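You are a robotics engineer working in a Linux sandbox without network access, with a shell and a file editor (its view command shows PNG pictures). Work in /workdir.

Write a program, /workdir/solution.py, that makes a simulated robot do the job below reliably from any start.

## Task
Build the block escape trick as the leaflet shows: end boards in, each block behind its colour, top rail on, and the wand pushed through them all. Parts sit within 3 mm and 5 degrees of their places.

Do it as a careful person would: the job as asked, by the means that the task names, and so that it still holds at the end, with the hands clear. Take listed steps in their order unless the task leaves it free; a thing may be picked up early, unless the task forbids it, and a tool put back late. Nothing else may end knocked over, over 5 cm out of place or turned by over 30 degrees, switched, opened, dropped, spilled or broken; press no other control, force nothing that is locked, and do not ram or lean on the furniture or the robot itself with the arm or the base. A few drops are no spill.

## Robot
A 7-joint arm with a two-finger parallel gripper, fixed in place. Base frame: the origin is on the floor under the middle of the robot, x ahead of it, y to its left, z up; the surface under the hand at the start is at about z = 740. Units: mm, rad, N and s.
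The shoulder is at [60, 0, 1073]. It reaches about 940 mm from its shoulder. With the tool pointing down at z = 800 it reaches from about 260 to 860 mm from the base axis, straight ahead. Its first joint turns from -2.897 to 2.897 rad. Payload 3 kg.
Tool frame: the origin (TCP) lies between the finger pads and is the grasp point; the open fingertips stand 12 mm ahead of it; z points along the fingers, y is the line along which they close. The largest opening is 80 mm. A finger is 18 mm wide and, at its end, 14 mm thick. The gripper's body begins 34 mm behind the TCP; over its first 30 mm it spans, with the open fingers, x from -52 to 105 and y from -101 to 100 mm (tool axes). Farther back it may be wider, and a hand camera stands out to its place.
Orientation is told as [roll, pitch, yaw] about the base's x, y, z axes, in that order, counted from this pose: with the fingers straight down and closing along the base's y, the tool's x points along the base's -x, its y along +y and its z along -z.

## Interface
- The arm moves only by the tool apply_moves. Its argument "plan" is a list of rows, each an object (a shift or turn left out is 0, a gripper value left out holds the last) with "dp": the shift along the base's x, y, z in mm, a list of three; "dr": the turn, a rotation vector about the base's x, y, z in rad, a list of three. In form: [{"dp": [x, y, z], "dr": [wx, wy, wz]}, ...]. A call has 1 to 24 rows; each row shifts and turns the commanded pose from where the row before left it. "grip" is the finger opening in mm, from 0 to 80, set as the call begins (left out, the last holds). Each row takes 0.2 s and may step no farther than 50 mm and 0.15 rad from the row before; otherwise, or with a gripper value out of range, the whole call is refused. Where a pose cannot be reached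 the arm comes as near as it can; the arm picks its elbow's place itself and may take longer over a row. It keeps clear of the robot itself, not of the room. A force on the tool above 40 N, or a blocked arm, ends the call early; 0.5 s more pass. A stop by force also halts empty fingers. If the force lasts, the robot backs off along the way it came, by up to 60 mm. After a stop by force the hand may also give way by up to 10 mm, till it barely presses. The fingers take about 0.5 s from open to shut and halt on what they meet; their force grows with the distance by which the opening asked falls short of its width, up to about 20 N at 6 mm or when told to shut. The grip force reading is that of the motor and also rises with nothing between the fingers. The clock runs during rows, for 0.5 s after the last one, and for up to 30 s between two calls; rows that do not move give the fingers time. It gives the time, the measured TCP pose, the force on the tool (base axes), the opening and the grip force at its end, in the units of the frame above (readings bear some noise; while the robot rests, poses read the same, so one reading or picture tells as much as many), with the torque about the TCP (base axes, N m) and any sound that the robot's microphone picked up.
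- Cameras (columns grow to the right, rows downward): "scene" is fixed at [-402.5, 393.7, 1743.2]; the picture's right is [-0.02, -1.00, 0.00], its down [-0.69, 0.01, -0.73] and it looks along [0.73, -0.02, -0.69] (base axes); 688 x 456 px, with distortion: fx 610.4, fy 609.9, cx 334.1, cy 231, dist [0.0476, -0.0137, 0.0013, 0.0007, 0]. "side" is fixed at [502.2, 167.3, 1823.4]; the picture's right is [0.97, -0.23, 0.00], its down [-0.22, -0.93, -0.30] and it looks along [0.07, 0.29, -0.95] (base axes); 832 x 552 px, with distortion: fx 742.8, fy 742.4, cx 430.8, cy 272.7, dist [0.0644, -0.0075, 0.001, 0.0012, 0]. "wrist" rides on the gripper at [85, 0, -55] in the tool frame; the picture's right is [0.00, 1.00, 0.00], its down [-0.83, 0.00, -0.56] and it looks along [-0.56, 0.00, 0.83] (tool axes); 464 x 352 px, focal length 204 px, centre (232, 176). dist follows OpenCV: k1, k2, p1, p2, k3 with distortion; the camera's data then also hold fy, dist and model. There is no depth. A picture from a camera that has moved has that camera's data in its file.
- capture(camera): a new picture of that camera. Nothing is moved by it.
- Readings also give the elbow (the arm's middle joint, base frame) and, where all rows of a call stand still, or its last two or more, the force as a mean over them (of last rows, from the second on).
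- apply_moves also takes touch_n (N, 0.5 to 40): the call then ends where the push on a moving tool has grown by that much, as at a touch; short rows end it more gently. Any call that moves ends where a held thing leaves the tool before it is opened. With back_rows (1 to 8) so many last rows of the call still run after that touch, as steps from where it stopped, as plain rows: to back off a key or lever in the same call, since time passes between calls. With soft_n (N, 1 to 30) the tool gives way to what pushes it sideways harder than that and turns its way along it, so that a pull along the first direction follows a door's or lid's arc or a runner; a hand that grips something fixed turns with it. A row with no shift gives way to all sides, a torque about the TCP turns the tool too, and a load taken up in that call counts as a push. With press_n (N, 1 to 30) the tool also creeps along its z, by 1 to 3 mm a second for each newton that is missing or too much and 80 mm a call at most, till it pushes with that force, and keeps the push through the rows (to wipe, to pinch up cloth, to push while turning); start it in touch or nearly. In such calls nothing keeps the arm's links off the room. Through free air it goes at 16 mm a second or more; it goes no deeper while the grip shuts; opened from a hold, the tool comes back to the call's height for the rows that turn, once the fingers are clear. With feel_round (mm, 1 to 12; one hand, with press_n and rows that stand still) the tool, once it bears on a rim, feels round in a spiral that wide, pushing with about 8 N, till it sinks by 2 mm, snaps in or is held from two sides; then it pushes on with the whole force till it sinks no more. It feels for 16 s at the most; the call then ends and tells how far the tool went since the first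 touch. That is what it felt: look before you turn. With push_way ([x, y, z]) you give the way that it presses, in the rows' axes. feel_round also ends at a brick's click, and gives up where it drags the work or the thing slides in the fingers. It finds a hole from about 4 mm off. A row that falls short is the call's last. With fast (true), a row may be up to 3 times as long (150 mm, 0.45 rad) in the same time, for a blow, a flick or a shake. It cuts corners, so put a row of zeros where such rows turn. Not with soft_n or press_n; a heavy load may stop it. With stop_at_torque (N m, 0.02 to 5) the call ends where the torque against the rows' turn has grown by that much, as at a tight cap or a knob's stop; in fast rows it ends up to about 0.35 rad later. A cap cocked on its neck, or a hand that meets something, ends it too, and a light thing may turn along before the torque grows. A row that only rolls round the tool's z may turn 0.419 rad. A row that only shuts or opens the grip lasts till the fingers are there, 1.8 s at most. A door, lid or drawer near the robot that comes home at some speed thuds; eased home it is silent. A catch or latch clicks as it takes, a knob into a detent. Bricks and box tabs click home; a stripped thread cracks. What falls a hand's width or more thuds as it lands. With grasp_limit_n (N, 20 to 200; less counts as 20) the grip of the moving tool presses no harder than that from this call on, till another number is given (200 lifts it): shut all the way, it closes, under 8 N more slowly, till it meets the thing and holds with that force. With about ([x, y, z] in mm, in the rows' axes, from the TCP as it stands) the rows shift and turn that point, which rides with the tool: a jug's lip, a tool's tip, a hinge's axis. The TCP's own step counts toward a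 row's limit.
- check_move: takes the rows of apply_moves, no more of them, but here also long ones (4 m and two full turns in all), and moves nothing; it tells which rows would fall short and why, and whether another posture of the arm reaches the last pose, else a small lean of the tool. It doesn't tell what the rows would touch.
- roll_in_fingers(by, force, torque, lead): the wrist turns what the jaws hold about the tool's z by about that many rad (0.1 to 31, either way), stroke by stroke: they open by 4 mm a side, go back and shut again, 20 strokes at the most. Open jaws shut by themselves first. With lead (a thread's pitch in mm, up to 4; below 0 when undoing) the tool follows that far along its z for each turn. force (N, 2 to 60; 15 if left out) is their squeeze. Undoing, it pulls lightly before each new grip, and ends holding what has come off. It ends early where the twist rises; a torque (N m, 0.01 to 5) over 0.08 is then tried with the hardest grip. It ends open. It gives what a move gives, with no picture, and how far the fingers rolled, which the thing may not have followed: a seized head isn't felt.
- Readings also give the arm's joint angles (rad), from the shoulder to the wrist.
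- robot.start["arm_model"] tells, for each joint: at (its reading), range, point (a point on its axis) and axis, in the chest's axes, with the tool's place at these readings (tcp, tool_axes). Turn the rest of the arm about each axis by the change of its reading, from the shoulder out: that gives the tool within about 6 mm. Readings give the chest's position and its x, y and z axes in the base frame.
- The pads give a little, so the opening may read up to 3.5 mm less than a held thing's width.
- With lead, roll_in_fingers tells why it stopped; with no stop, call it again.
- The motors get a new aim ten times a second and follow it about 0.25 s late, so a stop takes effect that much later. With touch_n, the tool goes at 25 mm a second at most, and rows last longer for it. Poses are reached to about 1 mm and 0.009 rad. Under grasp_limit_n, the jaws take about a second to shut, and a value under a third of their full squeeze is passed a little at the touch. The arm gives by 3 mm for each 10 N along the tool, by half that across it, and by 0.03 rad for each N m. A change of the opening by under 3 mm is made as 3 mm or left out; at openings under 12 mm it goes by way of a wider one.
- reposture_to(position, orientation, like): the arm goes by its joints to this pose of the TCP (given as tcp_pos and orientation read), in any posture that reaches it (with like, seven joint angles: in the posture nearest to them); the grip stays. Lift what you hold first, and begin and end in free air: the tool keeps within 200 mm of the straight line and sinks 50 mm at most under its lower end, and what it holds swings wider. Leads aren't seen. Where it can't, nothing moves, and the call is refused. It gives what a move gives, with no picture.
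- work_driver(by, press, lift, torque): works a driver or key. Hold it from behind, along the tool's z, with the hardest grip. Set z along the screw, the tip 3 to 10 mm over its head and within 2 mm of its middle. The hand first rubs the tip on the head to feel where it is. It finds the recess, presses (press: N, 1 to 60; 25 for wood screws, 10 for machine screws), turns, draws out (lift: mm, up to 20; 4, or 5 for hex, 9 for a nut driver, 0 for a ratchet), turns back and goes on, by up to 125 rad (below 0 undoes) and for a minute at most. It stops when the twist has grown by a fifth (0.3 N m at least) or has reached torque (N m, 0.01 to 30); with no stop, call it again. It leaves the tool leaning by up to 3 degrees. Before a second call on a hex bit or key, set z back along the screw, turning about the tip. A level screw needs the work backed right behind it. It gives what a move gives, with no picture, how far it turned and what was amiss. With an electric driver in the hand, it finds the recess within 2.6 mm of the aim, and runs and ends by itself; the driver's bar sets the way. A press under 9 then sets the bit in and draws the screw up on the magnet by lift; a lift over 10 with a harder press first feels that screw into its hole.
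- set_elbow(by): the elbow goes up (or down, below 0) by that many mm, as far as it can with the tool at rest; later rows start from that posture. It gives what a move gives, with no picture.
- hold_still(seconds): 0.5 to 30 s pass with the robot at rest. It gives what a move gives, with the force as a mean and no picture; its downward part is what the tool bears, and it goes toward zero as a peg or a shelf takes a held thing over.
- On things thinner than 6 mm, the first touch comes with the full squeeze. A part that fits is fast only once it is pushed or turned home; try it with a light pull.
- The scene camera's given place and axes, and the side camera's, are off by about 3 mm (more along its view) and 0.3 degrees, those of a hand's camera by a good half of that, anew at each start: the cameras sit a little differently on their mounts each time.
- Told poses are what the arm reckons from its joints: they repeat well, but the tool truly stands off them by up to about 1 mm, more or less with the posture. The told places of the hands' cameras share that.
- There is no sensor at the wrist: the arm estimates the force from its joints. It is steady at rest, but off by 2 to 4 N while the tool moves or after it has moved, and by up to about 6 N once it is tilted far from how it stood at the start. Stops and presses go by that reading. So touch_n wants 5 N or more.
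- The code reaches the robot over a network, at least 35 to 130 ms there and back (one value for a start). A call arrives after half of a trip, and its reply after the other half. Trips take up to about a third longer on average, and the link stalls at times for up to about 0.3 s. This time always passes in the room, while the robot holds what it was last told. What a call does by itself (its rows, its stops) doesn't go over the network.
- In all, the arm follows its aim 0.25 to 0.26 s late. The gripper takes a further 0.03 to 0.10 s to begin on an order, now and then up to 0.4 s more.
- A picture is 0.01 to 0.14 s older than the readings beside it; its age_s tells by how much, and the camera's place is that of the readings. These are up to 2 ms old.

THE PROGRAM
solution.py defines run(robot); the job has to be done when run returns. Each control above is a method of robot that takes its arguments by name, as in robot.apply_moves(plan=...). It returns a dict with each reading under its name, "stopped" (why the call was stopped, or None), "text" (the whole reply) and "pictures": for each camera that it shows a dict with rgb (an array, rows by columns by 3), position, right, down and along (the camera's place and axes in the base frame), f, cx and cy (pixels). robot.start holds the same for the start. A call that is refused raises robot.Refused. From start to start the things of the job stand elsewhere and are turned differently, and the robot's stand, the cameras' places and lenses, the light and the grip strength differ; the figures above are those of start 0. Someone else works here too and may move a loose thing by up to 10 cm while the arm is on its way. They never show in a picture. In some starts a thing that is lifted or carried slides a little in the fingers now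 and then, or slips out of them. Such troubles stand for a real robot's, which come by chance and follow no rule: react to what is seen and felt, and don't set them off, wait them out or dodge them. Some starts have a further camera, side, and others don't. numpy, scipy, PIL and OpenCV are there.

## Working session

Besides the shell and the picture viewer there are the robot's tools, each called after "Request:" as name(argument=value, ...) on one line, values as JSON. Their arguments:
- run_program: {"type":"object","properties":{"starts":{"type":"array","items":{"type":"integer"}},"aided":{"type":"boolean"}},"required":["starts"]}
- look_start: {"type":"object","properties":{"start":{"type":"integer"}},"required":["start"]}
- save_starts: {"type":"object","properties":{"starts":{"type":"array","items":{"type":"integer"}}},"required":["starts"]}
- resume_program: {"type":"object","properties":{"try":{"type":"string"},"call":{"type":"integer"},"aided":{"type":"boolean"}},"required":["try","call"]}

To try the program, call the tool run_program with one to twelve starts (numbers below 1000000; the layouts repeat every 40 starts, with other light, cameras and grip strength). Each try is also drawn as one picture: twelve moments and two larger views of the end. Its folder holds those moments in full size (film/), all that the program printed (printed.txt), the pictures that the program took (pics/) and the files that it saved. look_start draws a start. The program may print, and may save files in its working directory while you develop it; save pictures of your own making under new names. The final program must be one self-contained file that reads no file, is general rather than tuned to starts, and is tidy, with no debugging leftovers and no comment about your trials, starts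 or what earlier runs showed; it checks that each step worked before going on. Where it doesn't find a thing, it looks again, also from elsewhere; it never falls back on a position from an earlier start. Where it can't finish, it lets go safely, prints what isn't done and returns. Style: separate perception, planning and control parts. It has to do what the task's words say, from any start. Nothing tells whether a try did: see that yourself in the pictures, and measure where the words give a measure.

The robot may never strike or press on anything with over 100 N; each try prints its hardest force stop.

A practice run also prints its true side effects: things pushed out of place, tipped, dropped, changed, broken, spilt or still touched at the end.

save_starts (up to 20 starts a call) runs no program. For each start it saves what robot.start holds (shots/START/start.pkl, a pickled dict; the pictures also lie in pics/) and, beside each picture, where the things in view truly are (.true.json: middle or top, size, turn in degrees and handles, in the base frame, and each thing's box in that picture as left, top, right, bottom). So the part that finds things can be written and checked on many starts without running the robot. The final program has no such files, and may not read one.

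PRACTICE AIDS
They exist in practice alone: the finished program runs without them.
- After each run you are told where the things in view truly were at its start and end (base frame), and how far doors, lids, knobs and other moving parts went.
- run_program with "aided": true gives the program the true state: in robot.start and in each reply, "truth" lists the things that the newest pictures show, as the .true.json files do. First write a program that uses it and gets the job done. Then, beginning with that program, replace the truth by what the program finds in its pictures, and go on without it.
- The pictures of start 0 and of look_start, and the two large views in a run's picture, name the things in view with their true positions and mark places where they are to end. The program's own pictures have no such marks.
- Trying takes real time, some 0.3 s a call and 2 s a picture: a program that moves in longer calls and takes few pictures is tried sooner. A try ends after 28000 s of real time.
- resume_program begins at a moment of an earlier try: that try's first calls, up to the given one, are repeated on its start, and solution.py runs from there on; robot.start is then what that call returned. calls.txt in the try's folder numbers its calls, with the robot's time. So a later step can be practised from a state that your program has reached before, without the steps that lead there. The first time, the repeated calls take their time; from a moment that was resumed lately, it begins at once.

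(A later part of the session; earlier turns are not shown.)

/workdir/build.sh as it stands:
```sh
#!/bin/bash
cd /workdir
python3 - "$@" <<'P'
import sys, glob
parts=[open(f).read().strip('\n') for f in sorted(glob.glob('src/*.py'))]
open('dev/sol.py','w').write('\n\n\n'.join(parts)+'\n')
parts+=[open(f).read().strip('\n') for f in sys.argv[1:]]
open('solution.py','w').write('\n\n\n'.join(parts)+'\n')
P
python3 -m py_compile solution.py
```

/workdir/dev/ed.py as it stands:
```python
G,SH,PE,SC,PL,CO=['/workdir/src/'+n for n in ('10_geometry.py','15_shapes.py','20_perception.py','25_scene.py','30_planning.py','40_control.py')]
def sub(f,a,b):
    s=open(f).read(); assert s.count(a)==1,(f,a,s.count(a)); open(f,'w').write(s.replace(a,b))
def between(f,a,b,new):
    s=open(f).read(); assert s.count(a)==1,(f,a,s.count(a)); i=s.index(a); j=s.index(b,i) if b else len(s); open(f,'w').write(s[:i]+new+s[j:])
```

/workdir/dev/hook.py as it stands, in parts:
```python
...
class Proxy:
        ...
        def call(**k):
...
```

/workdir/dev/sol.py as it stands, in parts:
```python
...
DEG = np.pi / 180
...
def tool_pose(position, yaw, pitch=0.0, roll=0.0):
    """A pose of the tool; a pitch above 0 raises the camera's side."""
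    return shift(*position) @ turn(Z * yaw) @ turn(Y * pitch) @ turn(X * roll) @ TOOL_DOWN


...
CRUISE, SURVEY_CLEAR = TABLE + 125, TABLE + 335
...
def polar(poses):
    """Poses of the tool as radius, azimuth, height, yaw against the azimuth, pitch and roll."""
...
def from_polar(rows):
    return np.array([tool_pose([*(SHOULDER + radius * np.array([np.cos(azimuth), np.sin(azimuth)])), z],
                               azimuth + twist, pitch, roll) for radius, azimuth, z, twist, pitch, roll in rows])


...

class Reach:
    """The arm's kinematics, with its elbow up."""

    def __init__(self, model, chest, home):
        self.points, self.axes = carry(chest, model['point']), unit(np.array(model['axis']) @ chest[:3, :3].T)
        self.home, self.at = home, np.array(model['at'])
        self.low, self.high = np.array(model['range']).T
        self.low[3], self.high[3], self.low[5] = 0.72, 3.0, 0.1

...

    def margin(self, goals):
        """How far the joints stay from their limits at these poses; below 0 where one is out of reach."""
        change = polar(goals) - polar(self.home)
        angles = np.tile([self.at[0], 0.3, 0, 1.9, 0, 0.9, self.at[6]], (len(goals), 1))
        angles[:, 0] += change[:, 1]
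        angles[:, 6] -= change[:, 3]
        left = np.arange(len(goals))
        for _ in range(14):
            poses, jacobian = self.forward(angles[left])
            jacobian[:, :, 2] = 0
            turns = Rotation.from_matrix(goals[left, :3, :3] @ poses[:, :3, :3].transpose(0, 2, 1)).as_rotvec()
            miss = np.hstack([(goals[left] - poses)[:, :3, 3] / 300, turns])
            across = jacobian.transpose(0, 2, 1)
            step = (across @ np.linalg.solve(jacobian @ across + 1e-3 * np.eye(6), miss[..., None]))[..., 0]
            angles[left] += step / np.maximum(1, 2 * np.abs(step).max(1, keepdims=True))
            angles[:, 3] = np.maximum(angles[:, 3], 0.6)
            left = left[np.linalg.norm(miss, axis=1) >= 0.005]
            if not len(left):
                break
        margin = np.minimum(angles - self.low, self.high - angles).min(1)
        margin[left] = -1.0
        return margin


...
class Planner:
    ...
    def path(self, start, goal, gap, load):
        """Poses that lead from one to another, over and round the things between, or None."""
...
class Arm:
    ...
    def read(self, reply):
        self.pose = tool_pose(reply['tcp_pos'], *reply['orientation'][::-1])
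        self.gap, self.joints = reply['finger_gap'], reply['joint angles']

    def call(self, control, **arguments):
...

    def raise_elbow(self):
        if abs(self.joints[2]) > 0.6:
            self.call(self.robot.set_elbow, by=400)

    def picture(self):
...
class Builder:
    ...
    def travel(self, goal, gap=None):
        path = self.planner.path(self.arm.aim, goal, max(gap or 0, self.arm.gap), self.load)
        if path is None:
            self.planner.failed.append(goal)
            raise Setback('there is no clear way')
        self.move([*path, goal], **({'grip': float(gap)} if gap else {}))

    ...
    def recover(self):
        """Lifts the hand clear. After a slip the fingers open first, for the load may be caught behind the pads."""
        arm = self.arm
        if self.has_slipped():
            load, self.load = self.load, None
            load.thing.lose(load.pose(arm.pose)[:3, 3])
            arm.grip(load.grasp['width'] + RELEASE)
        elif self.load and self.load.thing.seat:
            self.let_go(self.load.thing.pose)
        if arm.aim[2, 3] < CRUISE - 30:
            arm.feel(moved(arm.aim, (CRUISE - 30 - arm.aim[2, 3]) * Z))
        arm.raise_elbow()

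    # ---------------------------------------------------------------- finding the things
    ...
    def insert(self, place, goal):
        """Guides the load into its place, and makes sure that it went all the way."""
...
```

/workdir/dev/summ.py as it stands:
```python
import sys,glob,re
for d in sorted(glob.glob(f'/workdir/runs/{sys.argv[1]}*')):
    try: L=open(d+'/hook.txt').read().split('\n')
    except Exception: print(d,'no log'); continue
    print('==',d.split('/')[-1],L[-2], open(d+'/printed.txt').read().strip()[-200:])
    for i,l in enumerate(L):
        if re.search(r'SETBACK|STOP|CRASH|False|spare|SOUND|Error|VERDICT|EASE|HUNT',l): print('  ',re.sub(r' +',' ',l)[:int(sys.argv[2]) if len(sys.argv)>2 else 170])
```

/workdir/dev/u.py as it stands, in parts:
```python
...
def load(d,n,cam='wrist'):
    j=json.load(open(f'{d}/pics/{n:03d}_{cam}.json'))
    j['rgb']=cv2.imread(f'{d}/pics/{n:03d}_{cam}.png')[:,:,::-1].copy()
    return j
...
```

```bash
cd /workdir; grep -n "" runs/029_start275/hook.txt | sed -n '/INSERT.*tw1[0-9][0-9]/,$p' | cut -c1-250 | tail -75
```

```text
86:[287s c155 p39]      touch [ 0.4  0.2 -1.7] [-0.  0.  0.] [-1.3, 1.0, 1.3]
87:[287s c155 p39] INSERT r443 tw-23 p-0 ro-0 mouth [-0.4  0.4  0.5] [-0.2  0.3  0.1] -> [-0.4  0.4  0.5] [-0.2  0.3  0.1] n0 end [-0.2 -0.6 -0.8] [-0.2 -0.3 -0.1] touch [-1.3, 1.0, 1.3]
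88:[290s c158 p40]   plinth True [-0.6  0.1  0.1] [ 0. -0.  0.] q0.43 err [-0.2  1.1 -0.1] -0.3
89:[290s c158 p40]   track purple block True [ 0.4 -0.3 -0.1] [-0.  0.  0.] q27/0.33 err [ 0.3  1.3 -0.1] -0.3 SEAT [ 0.4 -0.3 -0.1] [-0.  0.  0.]
90:[290s c158 p40] INSPECT
91:[299s c162 p42]   plinth True [ 0.2 -0.3  0.8] [0.  0.1 0. ] q0.43 err [-0.3  1.5  0.7] -0.3
92:[299s c162 p42]   track yellow block True [-0.2  0.4  0.2] [ 0.1 -0.  -0.2] q116/0.59 err [0.3 1.3 0.6] -0.7 SEAT [-0.3  0.3 -0.2] [ 0.  -0.  -0.4]
93:[299s c162 p42]   track red block True [ 0.4 -0.  -0.4] [0.1 0.1 0.1] q116/0.59 err [-0.8  1.6  0.4] 0.5 SEAT [ 0.7 -0.1 -0.4] [ 0.1  0.1 -0.2]
94:[299s c162 p42]   track green block True [-0.   0.2 -0.2] [ 0.1 -0.   0.1] q104/0.48 err [-0.3  0.7  0.4] -0.7 SEAT [ 0.7  0.2 -0.3] [ 0.1 -0.  -0.4]
95:[299s c162 p42]   track blue block True [-0.6  0.  -0. ] [-0.   0.1  0.3] q110/0.53 err [0.3 1.7 0.7] 0.4 SEAT [-0.6  0.4 -0.1] [-0.   0.1 -0.3]
96:[299s c162 p42]   track orange block True [-0.5  0.1  0.1] [ 0.   0.1 -0.1] q59/0.29 err [0.5 1.2 0.7] -0.3 SEAT [-0.1  0.5 -0. ] [-0.   0.1 -0. ]
97:[299s c162 p42]   track purple block True [-0.4  0.1 -0.2] [0.  0.  0.1] q94/0.43 err [0.4 1.4 0.5] -0.2 SEAT [-0.1 -0.2 -0.3] [-0.   0.1  0.1]
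98:[299s c162 p42]   track end board True [0.3 0.3 0.2] [ 0.   0.1 -1.5] q41/0.28 err [-0.9  1.   0.6] 0.1 SEAT [ 0.7  0.7 -0.2] [0.  0.1 0.4]
99:[299s c162 p42]   track end board True [-1.3  0.8  0.6] [-0.  0. -1.] q32/0.22 err [0.6 1.7 1. ] -0.6 SEAT [-0.1 -0.3  0.2] [-0.   0.1 -0.3]
100:[306s c164 p43]   track top rail True [ 1.  -1.8 -0.7] [-0.  -0.4  0. ] q83/0.49 err [ 1.3  1.2 -0.4] -0.5 
101:[311s c167 p43] SEIZE top rail w38 gap52 at [-50.    0.    6.5] r767 tw119 p-1 ro-0 read 37.8 off [ 0.2  0.  -0.7] [ 0.  -0.1  0. ]
102:[318s c171 p44]   held top rail True [-0.8 -0.   1. ] [-0.1  0.3  0.2] q35/0.39 err [0.9 1.1 0.2] -0.2
103:[318s c171 p44]   plinth True [-0.2 -0.2 -0.4] [0. 0. 0.] q0.31 err [-0.1  1.7  0.3] -0.3
104:[326s c177 p44]      touch [ 0.5  0.5 -3. ] [ 0.2 -0.1 -0.1] [-0.7, -0.6, 1.0]
105:[326s c177 p44] INSERT r505 tw160 p-0 ro0 mouth [ 0.2  0.8 -0.1] [ 0.3 -0.3  0. ] -> [ 0.   0.4 -0.8] [ 0.3 -0.1 -0. ] n3 end [-0.3  0.4 -0.2] [-0.3 -0.1  0. ] touch [-0.7, -0.6, 1.0]
106:[328s c180 p45]   plinth True [-0.2  0.4 -0.3] [-0.   0.  -0.1] q0.43 err [0.  1.2 0.1] -0.3
107:[328s c180 p45]   track top rail True [-0.5  0.2 -0. ] [ 0.  -0.1  0. ] q73/0.47 err [ 0.4  1.  -0.3] -0.3 SEAT [-0.5  0.2 -0. ] [ 0.  -0.1  0. ]
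108:[333s c182 p46]   track wand True [-3.6 -1.2  2.7] [-0.   0.  -0.1] q40/0.27 err [ 1.4 -3.1  2. ] -0.5 
109:[339s c185 p46] SEIZE wand w12 gap26 at [29.3 -0.7  3.9] r688 tw114 p-10 ro10 read 10.8 off [-0.2 -0.   0.1] [ 0.  0. -0.]
110:[348s c189 p46]    STOP None ["out of reach, approached as far as the arm can: row 4 (row 4: the arm would meet the robot's body; short by 18.0 mm and 0.0 rad)"] [276.1, 132.8, 861.6] [0.4, 0.5, -1.3] 10.8 [2.861, 0.51, -1.873, 2.96, 0.148, 0.766
111:[348s c189 p46] SETBACK in move : the arm was stopped on its way 
112:[349s c190 p46]    STOP None ['out of reach, approached as far as the arm can: row 1'] [276.3, 132.9, 861.6] [0.3, 0.3, -1.3] 10.8 [2.859, 0.51, -1.871, 2.96, 0.148, 0.766, 0.939]
113:[350s c191 p46]    STOP None ["out of reach, approached as far as the arm can: row 1 (row 1: the arm would meet the robot's body; short by 16.0 mm and 0.0 rad)"] [276.3, 132.9, 861.6] [0.3, 0.3, -1.3] 10.8 [2.859, 0.51, -1.871, 2.96, 0.148, 0.766
114:[350s c191 p46] SETBACK in move : the arm was stopped on its way 
115:[350s c192 p46]    STOP None ['out of reach, approached as far as the arm can: row 1'] [276.3, 132.9, 861.6] [0.3, 0.3, -1.3] 10.8 [2.859, 0.51, -1.871, 2.96, 0.148, 0.766, 0.939]
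116:[351s c193 p46]    STOP None ["out of reach, approached as far as the arm can: row 1 (row 1: the arm would meet the robot's body; short by 16.0 mm and 0.0 rad)"] [276.3, 132.9, 861.6] [0.3, 0.3, -1.4] 10.8 [2.859, 0.51, -1.871, 2.96, 0.148, 0.766
117:[351s c193 p46] SETBACK in move : the arm was stopped on its way 
118:[352s c194 p46]    STOP None ['out of reach, approached as far as the arm can: row 1'] [276.3, 132.9, 861.6] [0.2, 0.3, -1.3] 10.8 [2.859, 0.51, -1.871, 2.96, 0.148, 0.766, 0.939]
119:[353s c195 p46]    STOP None ["out of reach, approached as far as the arm can: row 1 (row 1: the arm would meet the robot's body; short by 16.0 mm and 0.0 rad)"] [276.3, 132.9, 861.6] [0.2, 0.3, -1.3] 10.8 [2.859, 0.51, -1.871, 2.96, 0.148, 0.766
120:[353s c195 p46] SETBACK in move : the arm was stopped on its way 
121:[354s c196 p46]    STOP None ['out of reach, approached as far as the arm can: row 1'] [276.3, 132.9, 861.6] [0.3, 0.2, -1.3] 10.8 [2.859, 0.51, -1.871, 2.96, 0.148, 0.766, 0.939]
122:[355s c197 p46]    STOP None ["out of reach, approached as far as the arm can: row 1 (row 1: the arm would meet the robot's body; short by 16.0 mm and 0.0 rad)"] [276.3, 132.9, 861.6] [0.2, 0.3, -1.3] 10.8 [2.859, 0.51, -1.871, 2.96, 0.148, 0.766
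123:[355s c197 p46] SETBACK in move : the arm was stopped on its way 
124:[356s c198 p46]    STOP None ['out of reach, approached as far as the arm can: row 1'] [276.3, 132.9, 861.6] [0.2, 0.3, -1.4] 10.8 [2.859, 0.51, -1.871, 2.96, 0.148, 0.766, 0.937]
125:[357s c199 p46]    STOP None ["out of reach, approached as far as the arm can: row 1 (row 1: the arm would meet the robot's body; short by 16.0 mm and 0.0 rad)"] [276.3, 132.9, 861.6] [0.3, 0.3, -1.3] 10.8 [2.859, 0.51, -1.871, 2.96, 0.148, 0.766
126:[357s c199 p46] SETBACK in move : the arm was stopped on its way 
127:[358s c200 p46]    STOP None ['out of reach, approached as far as the arm can: row 1'] [276.3, 132.9, 861.6] [0.2, 0.3, -1.4] 10.8 [2.859, 0.51, -1.871, 2.96, 0.148, 0.766, 0.939]
128:[358s c201 p46]    STOP None ["out of reach, approached as far as the arm can: row 1 (row 1: the arm would meet the robot's body; short by 16.0 mm and 0.0 rad)"] [276.3, 132.9, 861.6] [0.2, 0.4, -1.4] 10.8 [2.859, 0.51, -1.871, 2.96, 0.148, 0.766
129:[358s c201 p46] SETBACK in move : the arm was stopped on its way 
130:[359s c202 p46]    STOP None ['out of reach, approached as far as the arm can: row 1'] [276.3, 132.9, 861.6] [0.2, 0.4, -1.4] 10.8 [2.859, 0.51, -1.871, 2.96, 0.148, 0.766, 0.939]
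131:[360s c203 p46]    STOP None ["out of reach, approached as far as the arm can: row 1 (row 1: the arm would meet the robot's body; short by 16.0 mm and 0.0 rad)"] [276.3, 132.9, 861.6] [0.2, 0.5, -1.4] 10.8 [2.859, 0.51, -1.871, 2.96, 0.148, 0.766
132:[360s c203 p46] SETBACK in move : the arm was stopped on its way 
133:[361s c204 p46]    STOP None ['out of reach, approached as far as the arm can: row 1'] [276.3, 132.9, 861.6] [0.2, 0.4, -1.4] 10.8 [2.859, 0.51, -1.871, 2.96, 0.148, 0.766, 0.937]
134:[362s c205 p46]    STOP None ["out of reach, approached as far as the arm can: row 1 (row 1: the arm would meet the robot's body; short by 16.0 mm and 0.0 rad)"] [276.3, 132.9, 861.6] [0.3, 0.3, -1.4] 10.8 [2.859, 0.51, -1.871, 2.96, 0.148, 0.766
135:[362s c205 p46] SETBACK in move : the arm was stopped on its way 
136:[363s c206 p46]    STOP None ['out of reach, approached as far as the arm can: row 1'] [276.3, 132.9, 861.6] [0.2, 0.3, -1.3] 10.8 [2.859, 0.51, -1.871, 2.96, 0.148, 0.766, 0.939]
137:[364s c207 p46]    STOP None ["out of reach, approached as far as the arm can: row 1 (row 1: the arm would meet the robot's body; short by 16.0 mm and 0.0 rad)"] [276.3, 132.9, 861.6] [0.2, 0.4, -1.3] 10.8 [2.859, 0.51, -1.871, 2.96, 0.148, 0.766
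138:[364s c207 p46] SETBACK in move : the arm was stopped on its way 
139:[365s c208 p46]    STOP None ['out of reach, approached as far as the arm can: row 1'] [276.3, 132.9, 861.6] [0.2, 0.3, -1.4] 10.8 [2.859, 0.51, -1.871, 2.96, 0.148, 0.766, 0.939]
140:[366s c209 p46]    STOP None ["out of reach, approached as far as the arm can: row 1 (row 1: the arm would meet the robot's body; short by 16.0 mm and 0.0 rad)"] [276.3, 132.9, 861.6] [0.3, 0.4, -1.3] 10.8 [2.859, 0.51, -1.871, 2.96, 0.148, 0.766
141:[366s c209 p46] SETBACK in move : the arm was stopped on its way 
142:[367s c210 p46]    STOP None ['out of reach, approached as far as the arm can: row 1'] [276.3, 132.9, 861.6] [0.3, 0.3, -1.4] 10.8 [2.859, 0.51, -1.871, 2.96, 0.148, 0.766, 0.939]
143:[367s c211 p46]    STOP None ["out of reach, approached as far as the arm can: row 1 (row 1: the arm would meet the robot's body; short by 16.0 mm and 0.0 rad)"] [276.3, 132.9, 861.6] [0.3, 0.3, -1.2] 10.8 [2.859, 0.51, -1.871, 2.96, 0.148, 0.766
144:[367s c211 p46] SETBACK in move : the arm was stopped on its way 
145:[368s c212 p46]    STOP None ['out of reach, approached as far as the arm can: row 1'] [276.3, 132.9, 861.6] [0.2, 0.4, -1.3] 10.8 [2.859, 0.51, -1.871, 2.96, 0.148, 0.766, 0.937]
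146:[369s c213 p46]    STOP None ["out of reach, approached as far as the arm can: row 1 (row 1: the arm would meet the robot's body; short by 16.0 mm and 0.0 rad)"] [276.3, 132.9, 861.6] [0.3, 0.3, -1.4] 10.8 [2.859, 0.51, -1.871, 2.96, 0.148, 0.766
147:[369s c213 p46] SETBACK in move : the arm was stopped on its way 
148:[370s c214 p46]    STOP None ['out of reach, approached as far as the arm can: row 1'] [276.3, 132.9, 861.6] [0.3, 0.3, -1.3] 10.8 [2.859, 0.51, -1.871, 2.96, 0.148, 0.766, 0.939]
149:[371s c215 p46]    STOP None ["out of reach, approached as far as the arm can: row 1 (row 1: the arm would meet the robot's body; short by 16.0 mm and 0.0 rad)"] [276.3, 132.9, 861.6] [0.2, 0.4, -1.3] 10.8 [2.859, 0.51, -1.871, 2.96, 0.148, 0.766
150:[371s c215 p46] SETBACK in move : the arm was stopped on its way 
151:[372s c216 p46]    STOP None ['out of reach, approached as far as the arm can: row 1'] [276.3, 132.9, 861.6] [0.3, 0.3, -1.4] 10.8 [2.859, 0.51, -1.871, 2.96, 0.148, 0.766, 0.937]
152:[373s c217 p46]    STOP None ["out of reach, approached as far as the arm can: row 1 (row 1: the arm would meet the robot's body; short by 16.0 mm and 0.0 rad)"] [276.3, 132.9, 861.6] [0.3, 0.3, -1.3] 10.8 [2.859, 0.51, -1.871, 2.96, 0.148, 0.766
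153:[373s c217 p46] SETBACK in move : the arm was stopped on its way 
154:[374s c218 p46]    STOP None ['out of reach, approached as far as the arm can: row 1'] [276.3, 132.9, 861.6] [0.3, 0.3, -1.3] 10.8 [2.859, 0.51, -1.871, 2.96, 0.148, 0.766, 0.939]
155:[374s c219 p46]    STOP None ["out of reach, approached as far as the arm can: row 1 (row 1: the arm would meet the robot's body; short by 16.0 mm and 0.0 rad)"] [276.3, 132.9, 861.6] [0.3, 0.3, -1.2] 10.8 [2.859, 0.51, -1.871, 2.96, 0.148, 0.766
156:[374s c219 p46] SETBACK in move : the arm was stopped on its way 
157:[375s c220 p46]    STOP None ['out of reach, approached as far as the arm can: row 1'] [276.3, 132.9, 861.6] [0.3, 0.4, -1.3] 10.8 [2.859, 0.51, -1.871, 2.96, 0.148, 0.766, 0.937]
158:[384s c222 p46]    REBASE [ 0.8 -0.6  3.2] [-0.   0.  -0.1]
159:[389s c225 p46] VERDICT n 10 worst 398.1 black wand yaw 74 wand [-258.1  302.5  -18. ]
160:[389s c225 p46] cpu 68
```

```bash
cd /workdir; python3 dev/summ.py 029 170 | grep -v "SOUND\|SETBACK in move" | head -70
```

```text
== 029_start195 [404s c236 p51] cpu 51 
   [153s c82 p21] EASE {} [ 0. -0.1 -3.4] 
   [404s c236 p51] VERDICT n 10 worst 1.4 black wand yaw 0 wand [-0.7 -1.2 0. ]
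== 029_start214 [400s c226 p49] cpu 49 
   [400s c226 p49] VERDICT n 10 worst 1.3 green block yaw 1 wand [-0.1 -1. 0. ]
== 029_start223 [412s c237 p53] cpu 54 
   [154s c80 p21] EASE {} [ 0. -0.1 -0.1] 
   [159s c81 p21] EASE {'feel_round': 2} [-0.8 0. -3.4] it sank and bears again, or is held from two sides; 
   [184s c98 p24] EASE {} [ 0. -0.2 -3.3] 
   [252s c145 p33] EASE {} [-0.1 0.4 -3. ] 
   [412s c237 p53] VERDICT n 10 worst 1.0 black wand yaw 1 wand [0.8 0.6 0. ]
== 029_start228 [402s c232 p52] cpu 49 
   [85s c36 p12] EASE {} [-0.1 -0.1 -0.2] 
   [88s c37 p12] EASE {'feel_round': 2} [ 0.1 -1. -10.9] it sank and bears again, or is held from two sides; 
   [402s c232 p52] VERDICT n 10 worst 1.0 blue block yaw 1 wand [0. 0. 0.]
== 029_start235 [430s c233 p51] cpu 52 
   [113s c52 p15] EASE {} [ 0.1 -0.3 -0.2] 
   [131s c53 p15] EASE {'feel_round': 2} [ -3. -2.6 -10.8] it sank and bears again, or is held from two sides; 
   [430s c233 p51] VERDICT n 10 worst 1.5 end board yaw 1 wand [-0.7 -1.2 0. ]
== 029_start238 [377s c222 p52] cpu 51 
   [204s c120 p29] STOP stopped in row 6: the held thing left the tool; the commanded pose is now the measured one [] [395.7, 458.9, 865.0] [0.0, 0.4, 0.4] 0.0 [1.222, 0.384
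   [208s c123 p29] HUNT orange block
   [377s c222 p52] VERDICT n 10 worst 1.4 red block yaw 0 wand [0. 0. 0.]
== 029_start275 [389s c225 p46] cpu 68 Not finished: the arm was stopped on its way. Not in place: wand.
   [52s c21 p10] locate end board False 
   [52s c21 p10] HUNT end board
   [83s c27 p13] track end board False [-0. -0. -0.] [-0. 0. 0.] q-3/-0.03 err [-105.1 81.2 -12. ] 2.5 
   [348s c189 p46] STOP None ["out of reach, approached as far as the arm can: row 4 (row 4: the arm would meet the robot's body; short by 18.0 mm and 0.0 rad)"] [276.1, 132
   [349s c190 p46] STOP None ['out of reach, approached as far as the arm can: row 1'] [276.3, 132.9, 861.6] [0.3, 0.3, -1.3] 10.8 [2.859, 0.51, -1.871, 2.96, 0.148, 0.766, 
   [350s c191 p46] STOP None ["out of reach, approached as far as the arm can: row 1 (row 1: the arm would meet the robot's body; short by 16.0 mm and 0.0 rad)"] [276.3, 132
   [350s c192 p46] STOP None ['out of reach, approached as far as the arm can: row 1'] [276.3, 132.9, 861.6] [0.3, 0.3, -1.3] 10.8 [2.859, 0.51, -1.871, 2.96, 0.148, 0.766, 
   [351s c193 p46] STOP None ["out of reach, approached as far as the arm can: row 1 (row 1: the arm would meet the robot's body; short by 16.0 mm and 0.0 rad)"] [276.3, 132
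   [352s c194 p46] STOP None ['out of reach, approached as far as the arm can: row 1'] [276.3, 132.9, 861.6] [0.2, 0.3, -1.3] 10.8 [2.859, 0.51, -1.871, 2.96, 0.148, 0.766, 
   [353s c195 p46] STOP None ["out of reach, approached as far as the arm can: row 1 (row 1: the arm would meet the robot's body; short by 16.0 mm and 0.0 rad)"] [276.3, 132
   [354s c196 p46] STOP None ['out of reach, approached as far as the arm can: row 1'] [276.3, 132.9, 861.6] [0.3, 0.2, -1.3] 10.8 [2.859, 0.51, -1.871, 2.96, 0.148, 0.766, 
   [355s c197 p46] STOP None ["out of reach, approached as far as the arm can: row 1 (row 1: the arm would meet the robot's body; short by 16.0 mm and 0.0 rad)"] [276.3, 132
   [356s c198 p46] STOP None ['out of reach, approached as far as the arm can: row 1'] [276.3, 132.9, 861.6] [0.2, 0.3, -1.4] 10.8 [2.859, 0.51, -1.871, 2.96, 0.148, 0.766, 
   [357s c199 p46] STOP None ["out of reach, approached as far as the arm can: row 1 (row 1: the arm would meet the robot's body; short by 16.0 mm and 0.0 rad)"] [276.3, 132
   [358s c200 p46] STOP None ['out of reach, approached as far as the arm can: row 1'] [276.3, 132.9, 861.6] [0.2, 0.3, -1.4] 10.8 [2.859, 0.51, -1.871, 2.96, 0.148, 0.766, 
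   [358s c201 p46] STOP None ["out of reach, approached as far as the arm can: row 1 (row 1: the arm would meet the robot's body; short by 16.0 mm and 0.0 rad)"] [276.3, 132
   [359s c202 p46] STOP None ['out of reach, approached as far as the arm can: row 1'] [276.3, 132.9, 861.6] [0.2, 0.4, -1.4] 10.8 [2.859, 0.51, -1.871, 2.96, 0.148, 0.766, 
   [360s c203 p46] STOP None ["out of reach, approached as far as the arm can: row 1 (row 1: the arm would meet the robot's body; short by 16.0 mm and 0.0 rad)"] [276.3, 132
   [361s c204 p46] STOP None ['out of reach, approached as far as the arm can: row 1'] [276.3, 132.9, 861.6] [0.2, 0.4, -1.4] 10.8 [2.859, 0.51, -1.871, 2.96, 0.148, 0.766, 
   [362s c205 p46] STOP None ["out of reach, approached as far as the arm can: row 1 (row 1: the arm would meet the robot's body; short by 16.0 mm and 0.0 rad)"] [276.3, 132
   [363s c206 p46] STOP None ['out of reach, approached as far as the arm can: row 1'] [276.3, 132.9, 861.6] [0.2, 0.3, -1.3] 10.8 [2.859, 0.51, -1.871, 2.96, 0.148, 0.766, 
   [364s c207 p46] STOP None ["out of reach, approached as far as the arm can: row 1 (row 1: the arm would meet the robot's body; short by 16.0 mm and 0.0 rad)"] [276.3, 132
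   [365s c208 p46] STOP None ['out of reach, approached as far as the arm can: row 1'] [276.3, 132.9, 861.6] [0.2, 0.3, -1.4] 10.8 [2.859, 0.51, -1.871, 2.96, 0.148, 0.766, 
   [366s c209 p46] STOP None ["out of reach, approached as far as the arm can: row 1 (row 1: the arm would meet the robot's body; short by 16.0 mm and 0.0 rad)"] [276.3, 132
   [367s c210 p46] STOP None ['out of reach, approached as far as the arm can: row 1'] [276.3, 132.9, 861.6] [0.3, 0.3, -1.4] 10.8 [2.859, 0.51, -1.871, 2.96, 0.148, 0.766, 
   [367s c211 p46] STOP None ["out of reach, approached as far as the arm can: row 1 (row 1: the arm would meet the robot's body; short by 16.0 mm and 0.0 rad)"] [276.3, 132
   [368s c212 p46] STOP None ['out of reach, approached as far as the arm can: row 1'] [276.3, 132.9, 861.6] [0.2, 0.4, -1.3] 10.8 [2.859, 0.51, -1.871, 2.96, 0.148, 0.766, 
   [369s c213 p46] STOP None ["out of reach, approached as far as the arm can: row 1 (row 1: the arm would meet the robot's body; short by 16.0 mm and 0.0 rad)"] [276.3, 132
   [370s c214 p46] STOP None ['out of reach, approached as far as the arm can: row 1'] [276.3, 132.9, 861.6] [0.3, 0.3, -1.3] 10.8 [2.859, 0.51, -1.871, 2.96, 0.148, 0.766, 
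   [371s c215 p46] STOP None ["out of reach, approached as far as the arm can: row 1 (row 1: the arm would meet the robot's body; short by 16.0 mm and 0.0 rad)"] [276.3, 132
   [372s c216 p46] STOP None ['out of reach, approached as far as the arm can: row 1'] [276.3, 132.9, 861.6] [0.3, 0.3, -1.4] 10.8 [2.859, 0.51, -1.871, 2.96, 0.148, 0.766, 
   [373s c217 p46] STOP None ["out of reach, approached as far as the arm can: row 1 (row 1: the arm would meet the robot's body; short by 16.0 mm and 0.0 rad)"] [276.3, 132
   [374s c218 p46] STOP None ['out of reach, approached as far as the arm can: row 1'] [276.3, 132.9, 861.6] [0.3, 0.3, -1.3] 10.8 [2.859, 0.51, -1.871, 2.96, 0.148, 0.766, 
   [374s c219 p46] STOP None ["out of reach, approached as far as the arm can: row 1 (row 1: the arm would meet the robot's body; short by 16.0 mm and 0.0 rad)"] [276.3, 132
   [375s c220 p46] STOP None ['out of reach, approached as far as the arm can: row 1'] [276.3, 132.9, 861.6] [0.3, 0.4, -1.3] 10.8 [2.859, 0.51, -1.871, 2.96, 0.148, 0.766, 
   [389s c225 p46] VERDICT n 10 worst 398.1 black wand yaw 74 wand [-258.1 302.5 -18. ]
== 029_start315 [393s c226 p49] cpu 50 
   [139s c72 p20] locate green block False 
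   [306s c177 p40] STOP None ["out of reach, approached as far as the arm can: row 4 (row 4: the arm would meet the robot's body; short by 24.0 mm and 0.0 rad)"] [279.6, 134
   [307s c178 p40] STOP None ['out of reach, approached as far as the arm can: row 1'] [279.8, 135.0, 865.8] [-2.0, 0.0, 2.9] 10.6 [2.854, 0.517, -1.88, 2.944, 0.154, 0.787,
   [308s c179 p40] STOP None ["out of reach, approached as far as the arm can: row 1 (row 1: the arm would meet the robot's body; short by 22.0 mm and 0.0 rad)"] [279.8, 134
   [309s c180 p40] STOP None ['out of reach, approached as far as the arm can: row 1'] [279.8, 134.9, 865.8] [-1.9, 0.0, 2.8] 10.6 [2.854, 0.515, -1.88, 2.944, 0.154, 0.787,
   [393s c226 p49] VERDICT n 10 worst 1.4 top rail yaw 0 wand [ 1.2 -0.7 0. ]
```

```bash
cd /workdir/dev; cat > t72.py <<'E'
from vis import *
import sys
for r,lo,hi in [('029_start275',180,192),('029_start315',172,186),('029_start195',183,196)]:
    d=pickle.load(open(f'/workdir/runs/{r}/log.pkl','rb'))
    print(r)
    for n,name,k,rep in d['calls']:
        if lo<=n<=hi:
            T=tool_pose(rep['tcp_pos'],*rep['orientation'][::-1]); p=polar(T)
            print(' ',n,name,len(k.get('plan',[])),'r%.0f az%.0f z%.0f tw%.0f p%.0f ro%.0f'%(p[0],p[1]/DEG,p[2],*(p[3:]/DEG)),np.array(rep['joint angles']),np.array(rep['elbow']).round(),'REACH' if 'out of reach' in rep['text'] else '')
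E
python3 t72.py; cat > t73.py <<'E'
from vis import *
# worst |j3| per run
import collections
rows=[]
for f in sorted(glob.glob('/workdir/runs/02[5-9]*/log.pkl')):
    d=pickle.load(open(f,'rb'))
    J=np.array([rep['joint angles'] for n,name,k,rep in d['calls']])
    st=sum('out of reach' in rep['text'] for n,name,k,rep in d['calls']); el=sum(name=='set_elbow' for n,name,k,rep in d['calls'])
    rows.append('%s %.1f/%d/%d'%(f.split('/')[-2][9:],np.abs(J[:,2]).max(),st,el))
print(' | '.join(rows))
E
python3 t73.py
```

```text
029_start275
  181 apply_moves 15 r703 az-24 z836 tw114 p-10 ro10 [-0.08  1.   -0.56  1.22  0.56  1.31 -2.28] [ 360.  -69. 1183.] 
  183 apply_moves 3 r695 az-24 z797 tw114 p-10 ro10 [-0.08  1.04 -0.53  1.26  0.57  1.24 -2.29] [ 364.  -67. 1173.] 
  184 apply_moves 7 r688 az-24 z768 tw114 p-10 ro10 [-0.07  1.07 -0.54  1.28  0.61  1.19 -2.31] [ 368.  -63. 1161.] 
  185 apply_moves 3 r688 az-24 z768 tw114 p-10 ro10 [-0.07  1.07 -0.54  1.28  0.61  1.19 -2.31] [ 368.  -63. 1161.] 
  186 apply_moves 2 r688 az-24 z782 tw114 p-10 ro10 [-0.06  1.04 -0.55  1.3   0.59  1.21 -2.31] [ 366.  -62. 1170.] 
  187 apply_moves 3 r687 az-24 z812 tw114 p-10 ro10 [-0.05  0.99 -0.56  1.32  0.57  1.24 -2.3 ] [ 360.  -60. 1188.] 
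  188 apply_moves 24 r367 az31 z910 tw-42 p-9 ro-30 [ 2.45  0.47 -1.68  2.62  0.04  0.92  0.87] [   6.  150. 1358.] 
  189 apply_moves 7 r254 az32 z862 tw-42 p-9 ro-30 [ 2.86  0.51 -1.87  2.96  0.15  0.77  0.94] [ -46.  112. 1361.] REACH
  190 set_elbow 0 r254 az32 z862 tw-42 p-9 ro-30 [ 2.86  0.51 -1.87  2.96  0.15  0.77  0.94] [ -46.  113. 1361.] REACH
  191 apply_moves 5 r254 az32 z862 tw-42 p-9 ro-30 [ 2.86  0.51 -1.87  2.96  0.15  0.77  0.94] [ -46.  113. 1361.] REACH
  192 set_elbow 0 r254 az32 z862 tw-42 p-9 ro-30 [ 2.86  0.51 -1.87  2.96  0.15  0.77  0.94] [ -46.  113. 1361.] REACH
029_start315
  172 apply_moves 7 r688 az-24 z769 tw114 p-10 ro10 [-0.06  1.07 -0.55  1.29  0.61  1.19 -2.31] [ 368.  -61. 1162.] 
  173 apply_moves 3 r688 az-24 z769 tw114 p-10 ro10 [-0.06  1.07 -0.55  1.29  0.61  1.19 -2.31] [ 368.  -61. 1162.] 
  174 apply_moves 2 r688 az-24 z785 tw114 p-10 ro10 [-0.04  1.05 -0.58  1.3   0.62  1.21 -2.32] [ 367.  -57. 1170.] 
  175 apply_moves 3 r687 az-24 z815 tw114 p-10 ro10 [-0.03  0.99 -0.59  1.32  0.59  1.24 -2.31] [ 361.  -55. 1187.] 
  176 apply_moves 24 r367 az32 z911 tw-42 p-8 ro-30 [ 2.42  0.73 -1.61  2.6   0.35  0.98  0.62] [ -42.  200. 1310.] 
  177 apply_moves 7 r258 az32 z866 tw-42 p-8 ro-30 [ 2.85  0.52 -1.88  2.94  0.15  0.79  0.92] [ -46.  113. 1360.] REACH
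  178 set_elbow 0 r258 az32 z866 tw-42 p-8 ro-30 [ 2.85  0.52 -1.88  2.94  0.15  0.79  0.91] [ -46.  114. 1360.] REACH
  179 apply_moves 5 r258 az32 z866 tw-42 p-8 ro-30 [ 2.85  0.52 -1.88  2.94  0.15  0.79  0.91] [ -46.  114. 1360.] REACH
  180 set_elbow 0 r258 az32 z866 tw-42 p-8 ro-30 [ 2.85  0.52 -1.88  2.94  0.15  0.79  0.91] [ -46.  114. 1360.] REACH
  181 apply_moves 24 r400 az41 z866 tw84 p-8 ro18 [ 2.57 -0.3  -1.94  2.51 -0.18  0.85 -1.41] [ 205.   -2. 1366.] 
  182 apply_moves 12 r201 az44 z788 tw116 p-8 ro30 [ 2.47 -0.41 -1.9   2.9  -0.77  0.86 -1.44] [ 227.  -33. 1352.] 
  184 apply_moves 1 r201 az44 z788 tw116 p-8 ro31 [ 2.47 -0.41 -1.89  2.9  -0.77  0.86 -1.44] [ 227.  -32. 1352.] 
  185 apply_moves 4 r211 az39 z787 tw120 p-8 ro31 [ 2.46 -0.42 -1.92  2.87 -0.79  0.88 -1.48] [ 228.  -37. 1350.] 
029_start195
  184 apply_moves 1 r238 az31 z789 tw-41 p-8 ro-30 [ 1.84  0.17 -1.05  2.95 -0.53  0.53  1.5 ] [ 104.  111. 1377.] 
  185 apply_moves 4 r252 az28 z788 tw-38 p-8 ro-30 [ 1.79  0.21 -1.04  2.92 -0.52  0.52  1.44] [ 106.  120. 1373.] 
  186 apply_moves 2 r251 az28 z788 tw-38 p-8 ro-30 [ 1.78  0.21 -1.04  2.92 -0.51  0.52  1.44] [ 107.  120. 1373.] 
  187 apply_moves 2 r252 az28 z788 tw-38 p-8 ro-30 [ 1.78  0.21 -1.04  2.92 -0.51  0.52  1.44] [ 107.  120. 1373.] 
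  189 apply_moves 15 r278 az23 z788 tw-34 p-8 ro-30 [ 1.68  0.27 -1.01  2.87 -0.49  0.49  1.34] [ 115.  134. 1366.] 
  191 apply_moves 22 r322 az17 z788 tw-28 p-8 ro-30 [ 1.53  0.36 -0.97  2.78 -0.42  0.46  1.18] [ 134.  154. 1352.] 
  192 apply_moves 3 r322 az17 z788 tw-28 p-8 ro-30 [ 1.53  0.36 -0.97  2.78 -0.42  0.46  1.18] [ 134.  154. 1352.] 
  193 apply_moves 4 r333 az24 z848 tw-34 p-8 ro-31 [ 1.76  0.05 -1.18  2.73 -0.63  0.79  1.34] [ 126.   60. 1387.] 
  195 apply_moves 3 r286 az27 z843 tw-42 p-4 ro-20 [ 1.67 -0.27 -1.19  2.88 -0.84  0.78  1.51] [ 142.  -48. 1386.] 
160 0.8/0/0 | 161 1.2/0/0 | 162 1.1/0/0 | 163 0.9/0/0 | 164 0.9/0/0 | 165 0.8/0/0 | 166 0.7/0/0 | 167 1.2/0/0 | 168 1.3/0/0 | 169 1.8/0/0 | 160 1.2/0/0 | 170 0.9/0/0 | 171 0.7/0/0 | 172 0.9/0/0 | 173 0.7/0/0 | 174 1.5/0/0 | 175 1.7/1/1 | 176 0.8/0/0 | 177 1.7/0/0 | 178 1.3/0/0 | 173 1.1/0/0 | 179 0.9/0/0 | 180 0.9/0/0 | 181 1.0/0/0 | 182 0.7/1/1 | 183 1.0/0/0 | 184 0.9/0/0 | 185 1.2/0/0 | 186 1.1/1/1 | 187 1.5/0/0 | 188 1.7/0/0 | 189 0.8/0/0 | 190 1.1/0/0 | 191 1.2/0/0 | 192 0.9/0/0 | 193 1.1/0/0 | 194 2.4/0/0 | 195 2.8/7/7 | 196 1.0/0/0 | 197 1.3/0/0 | 198 0.9/0/0 | 199 2.5/0/0 | 195 2.4/0/0 | 214 1.5/0/0 | 223 1.0/0/0 | 228 1.4/0/0 | 235 1.8/0/0 | 238 0.9/0/0 | 275 1.9/32/16 | 315 2.1/4/2
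```

```bash
cd /workdir/dev; cat > t74.py <<'E'
from vis import *
import sys
for f in sorted(glob.glob('/workdir/runs/02[0-8]*/log.pkl')):
    d=pickle.load(open(f,'rb')); C=d['calls']; shown=0
    for i,(n,name,k,rep) in enumerate(C):
        if 'out of reach' in rep['text'] and name=='apply_moves' and shown<3:
            shown+=1
            T=tool_pose(rep['tcp_pos'],*rep['orientation'][::-1]); p=polar(T)
            why=[l for l in rep['text'].split('\n') if 'out of reach' in l][0][50:150]
            nx=next((c for c in C[i+1:i+4] if c[1]=='set_elbow'),None)
            print(f.split('/')[-2],n,'r%.0f az%.0f z%.0f tw%.0f p%.0f ro%.0f'%(p[0],p[1]/DEG,p[2],*(p[3:]/DEG)),np.array(rep['joint angles']),why[:70],'->',nx and np.array(nx[3]['joint angles'])[:3])
E
python3 t74.py
```

```text
020_start102 543 r806 az23 z960 tw58 p-21 ro0 [ 2.86 -1.39 -1.71  1.02 -1.09  1.26 -0.73] w 12 (row 12: joint 1 at its end (1 is at the shoulder); short by 26.0 -> [ 2.86 -1.39 -1.71]
020_start102 551 r697 az28 z984 tw158 p-10 ro-0 [ 2.86 -1.29 -1.62  1.23 -1.15  1.73 -2.29] w 7 (row 7: joint 1 at its end (1 is at the shoulder); short by 5.0 mm -> [ 2.86 -1.29 -1.62]
020_start102 563 r732 az20 z984 tw143 p-10 ro0 [ 2.85 -1.35 -1.59  1.02 -1.23  1.76 -2.1 ] w 11 (row 11: joint 1 at its end (1 is at the shoulder); short by 10.0 -> [ 2.85 -1.32 -1.64]
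```

```bash
cd /workdir; cat > /tmp/e2.py <<'E'
import sys; sys.path.insert(0,'/workdir/dev')
from ed import *
sub(PL,'''    def margin(self, goals):
        """How far the joints stay from their limits at these poses; below 0 where one is out of reach."""
        change =''','''    def postures(self, goals):
        """The joint angles at these poses, and the indices of those that are out of reach."""
        change =''')
sub(PL,'''                break
        margin = np.minimum(angles - self.low, self.high - angles).min(1)
        margin[left] = -1.0
''','''                break
        return angles, left

    def margin(self, goals):
        """How far the joints stay from their limits at these poses; below 0 where one is out of reach."""
        angles, unreached = self.postures(goals)
        margin = np.minimum(angles - self.low, self.high - angles).min(1)
        margin[unreached] = -1.0
''')
sub(PL,'''class Reach:''','''def free_air(tool):
    """A pose high over the table, on the same side of the robot as this one and twisted like it."""
    _, azimuth, _, twist, _, _ = polar(tool)
    return from_polar([(450, azimuth, SURVEY_CLEAR + 25, twist, 0, 0)])[0]


class Reach:''')
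sub(CO,'''        self.pose = tool_pose(reply['tcp_pos'], *reply['orientation'][::-1])
        self.gap, self.joints = reply['finger_gap'], reply['joint angles']
''','''        self.position, self.orientation = reply['tcp_pos'], reply['orientation']
        self.pose = tool_pose(self.position, *self.orientation[::-1])
        self.gap, self.joints = reply['finger_gap'], reply['joint angles']
''')
sub(CO,'''    def raise_elbow(self):
        if abs(self.joints[2]) > 0.6:
            self.call(self.robot.set_elbow, by=400)
''','''    def is_wound_up(self):
        return abs(self.joints[2]) > 1.2

    def reposture(self, angles):
        self.call(self.robot.reposture_to, position=self.position, orientation=self.orientation, like=angles.tolist())
        self.aim = self.pose
''')
sub(CO,'''        arm.raise_elbow()
''','''        if arm.is_wound_up():
            self.unwind()

    def unwind(self):
        """The arm picks its own postures, and may run a joint to its end; it takes the plain posture again in free air."""
        self.travel(free_air(self.arm.aim))
        (angles,), _ = self.planner.reach.postures(self.arm.aim[None])
        self.arm.reposture(angles)
''')
E
python3 /tmp/e2.py; echo "wrap_method(Arm, 'reposture', lambda a, r, c, angles: say('UNWOUND', np.array(c[0]), '->', np.array(a.joints), 'like', angles, rel(c[1], a.pose), STATE['reply']['text'][:300].replace('\n', ' | ')), lambda a, angles: (a.joints, a.pose))" >> dev/hook.py; ./build.sh dev/hook.py
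```

```text
(no output)
```

Request:
run_program(starts=[275,315], aided=true)

```text
start 275: the program ran to its end; ended at 481 s after 263 calls; force stops 0; side effects: none; picture: runs/030_start275/film.png
truly, at the start (base frame, mm): weighted plinth middle [516.0, 51.0, 755.0], turned 165.0 degrees; green block middle [628.0, 270.0, 762.0], turned -95.0 degrees; red block middle [579.0, 217.0, 762.0], turned -9.0 degrees; yellow block middle [628.0, 336.0, 762.0], turned -174.0 degrees; purple block middle [564.0, 336.0, 762.0], turned -90.0 degrees; orange block middle [628.0, 204.0, 762.0], turned 0.0 degrees; blue block middle [564.0, 270.0, 762.0], turned 0.0 degrees; end board middle [695.0, 310.0, 774.0], turned -90.0 degrees; end board middle [695.0, 230.0, 774.0], turned -90.0 degrees; top rail middle [737.0, -306.0, 762.0], turned -88.0 degrees; black wand middle [687.0, -308.0, 762.0], turned -88.0 degrees
truly, at the end (base frame, mm): weighted plinth middle [516.0, 51.0, 755.0], turned 165.0 degrees; green block middle [603.0, 27.0, 781.0], turned 165.0 degrees; red block middle [568.0, 37.0, 781.0], turned -15.0 degrees; yellow block middle [533.0, 46.0, 781.0], turned 165.0 degrees; purple block middle [499.0, 55.0, 781.0], turned 165.0 degrees; orange block middle [463.0, 65.0, 781.0], turned -15.0 degrees; blue block middle [429.0, 74.0, 781.0], turned 165.0 degrees; end board middle [629.0, 21.0, 786.0], turned 165.0 degrees; end board middle [402.0, 82.0, 786.0], turned -15.0 degrees; top rail middle [516.0, 51.0, 807.0], turned -15.0 degrees; black wand middle [516.0, 51.0, 780.0], turned 165.0 degrees; block escape leaflet middle [895.0, 30.0, 873.0], turned -90.0 degrees; block tray middle [630.0, 270.0, 746.0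], turned -90.0 degrees; wand tray middle [715.0, -307.0, 751.0], turned -89.0 degrees

start 315: the program ran to its end; ended at 417 s after 233 calls; force stops 0; side effects: none; picture: runs/030_start315/film.png
truly, at the start (base frame, mm): weighted plinth middle [516.0, 51.0, 755.0], turned 165.0 degrees; green block middle [628.0, 270.0, 762.0], turned -95.0 degrees; red block middle [579.0, 217.0, 762.0], turned -9.0 degrees; yellow block middle [628.0, 336.0, 762.0], turned -174.0 degrees; purple block middle [564.0, 336.0, 762.0], turned -90.0 degrees; orange block middle [628.0, 204.0, 762.0], turned 0.0 degrees; blue block middle [564.0, 270.0, 762.0], turned 0.0 degrees; end board middle [695.0, 310.0, 774.0], turned -90.0 degrees; end board middle [695.0, 230.0, 774.0], turned -90.0 degrees; top rail middle [737.0, -306.0, 762.0], turned -88.0 degrees; black wand middle [687.0, -308.0, 762.0], turned -88.0 degrees; block tray middle [630.0, 270.0, 746.0], turned -90.0 degrees; red t-shirt middle [644.0, 527.0, 790.0], its own corners (two of the hem, then the upper outer ends) [[601.0, 428.0, 746.0], [619.0, 460.0, 745.0], [684.0, 430.0, 774.0], [669.0, 430.0, 748.0]], the middle of its top edge [666.0, 585.0, 823.0], 12% lying open; washing basket middle [650.0, 530.0, 782.0], turned -180.0 degrees
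truly, at the end (base frame, mm): weighted plinth middle [513.0, 50.0, 755.0], turned 166.0 degrees; green block middle [601.0, 28.0, 781.0], turned 166.0 degrees; red block middle [566.0, 37.0, 781.0], turned -14.0 degrees; yellow block middle [531.0, 46.0, 781.0], turned 166.0 degrees; purple block middle [497.0, 55.0, 781.0], turned 166.0 degrees; orange block middle [462.0, 64.0, 781.0], turned -14.0 degrees; blue block middle [427.0, 73.0, 781.0], turned -15.0 degrees; end board middle [627.0, 21.0, 786.0], turned 166.0 degrees; end board middle [400.0, 80.0, 786.0], turned -15.0 degrees; top rail middle [513.0, 51.0, 807.0], turned -14.0 degrees; black wand middle [513.0, 51.0, 780.0], turned 165.0 degrees; block escape leaflet middle [895.0, 30.0, 873.0], turned -90.0 degrees; block tray middle [630.0, 270.0, 746.0], turned -90.0 degrees; wand tray middle [715.0, -307.0, 751.0], turned -88.0 degrees
```

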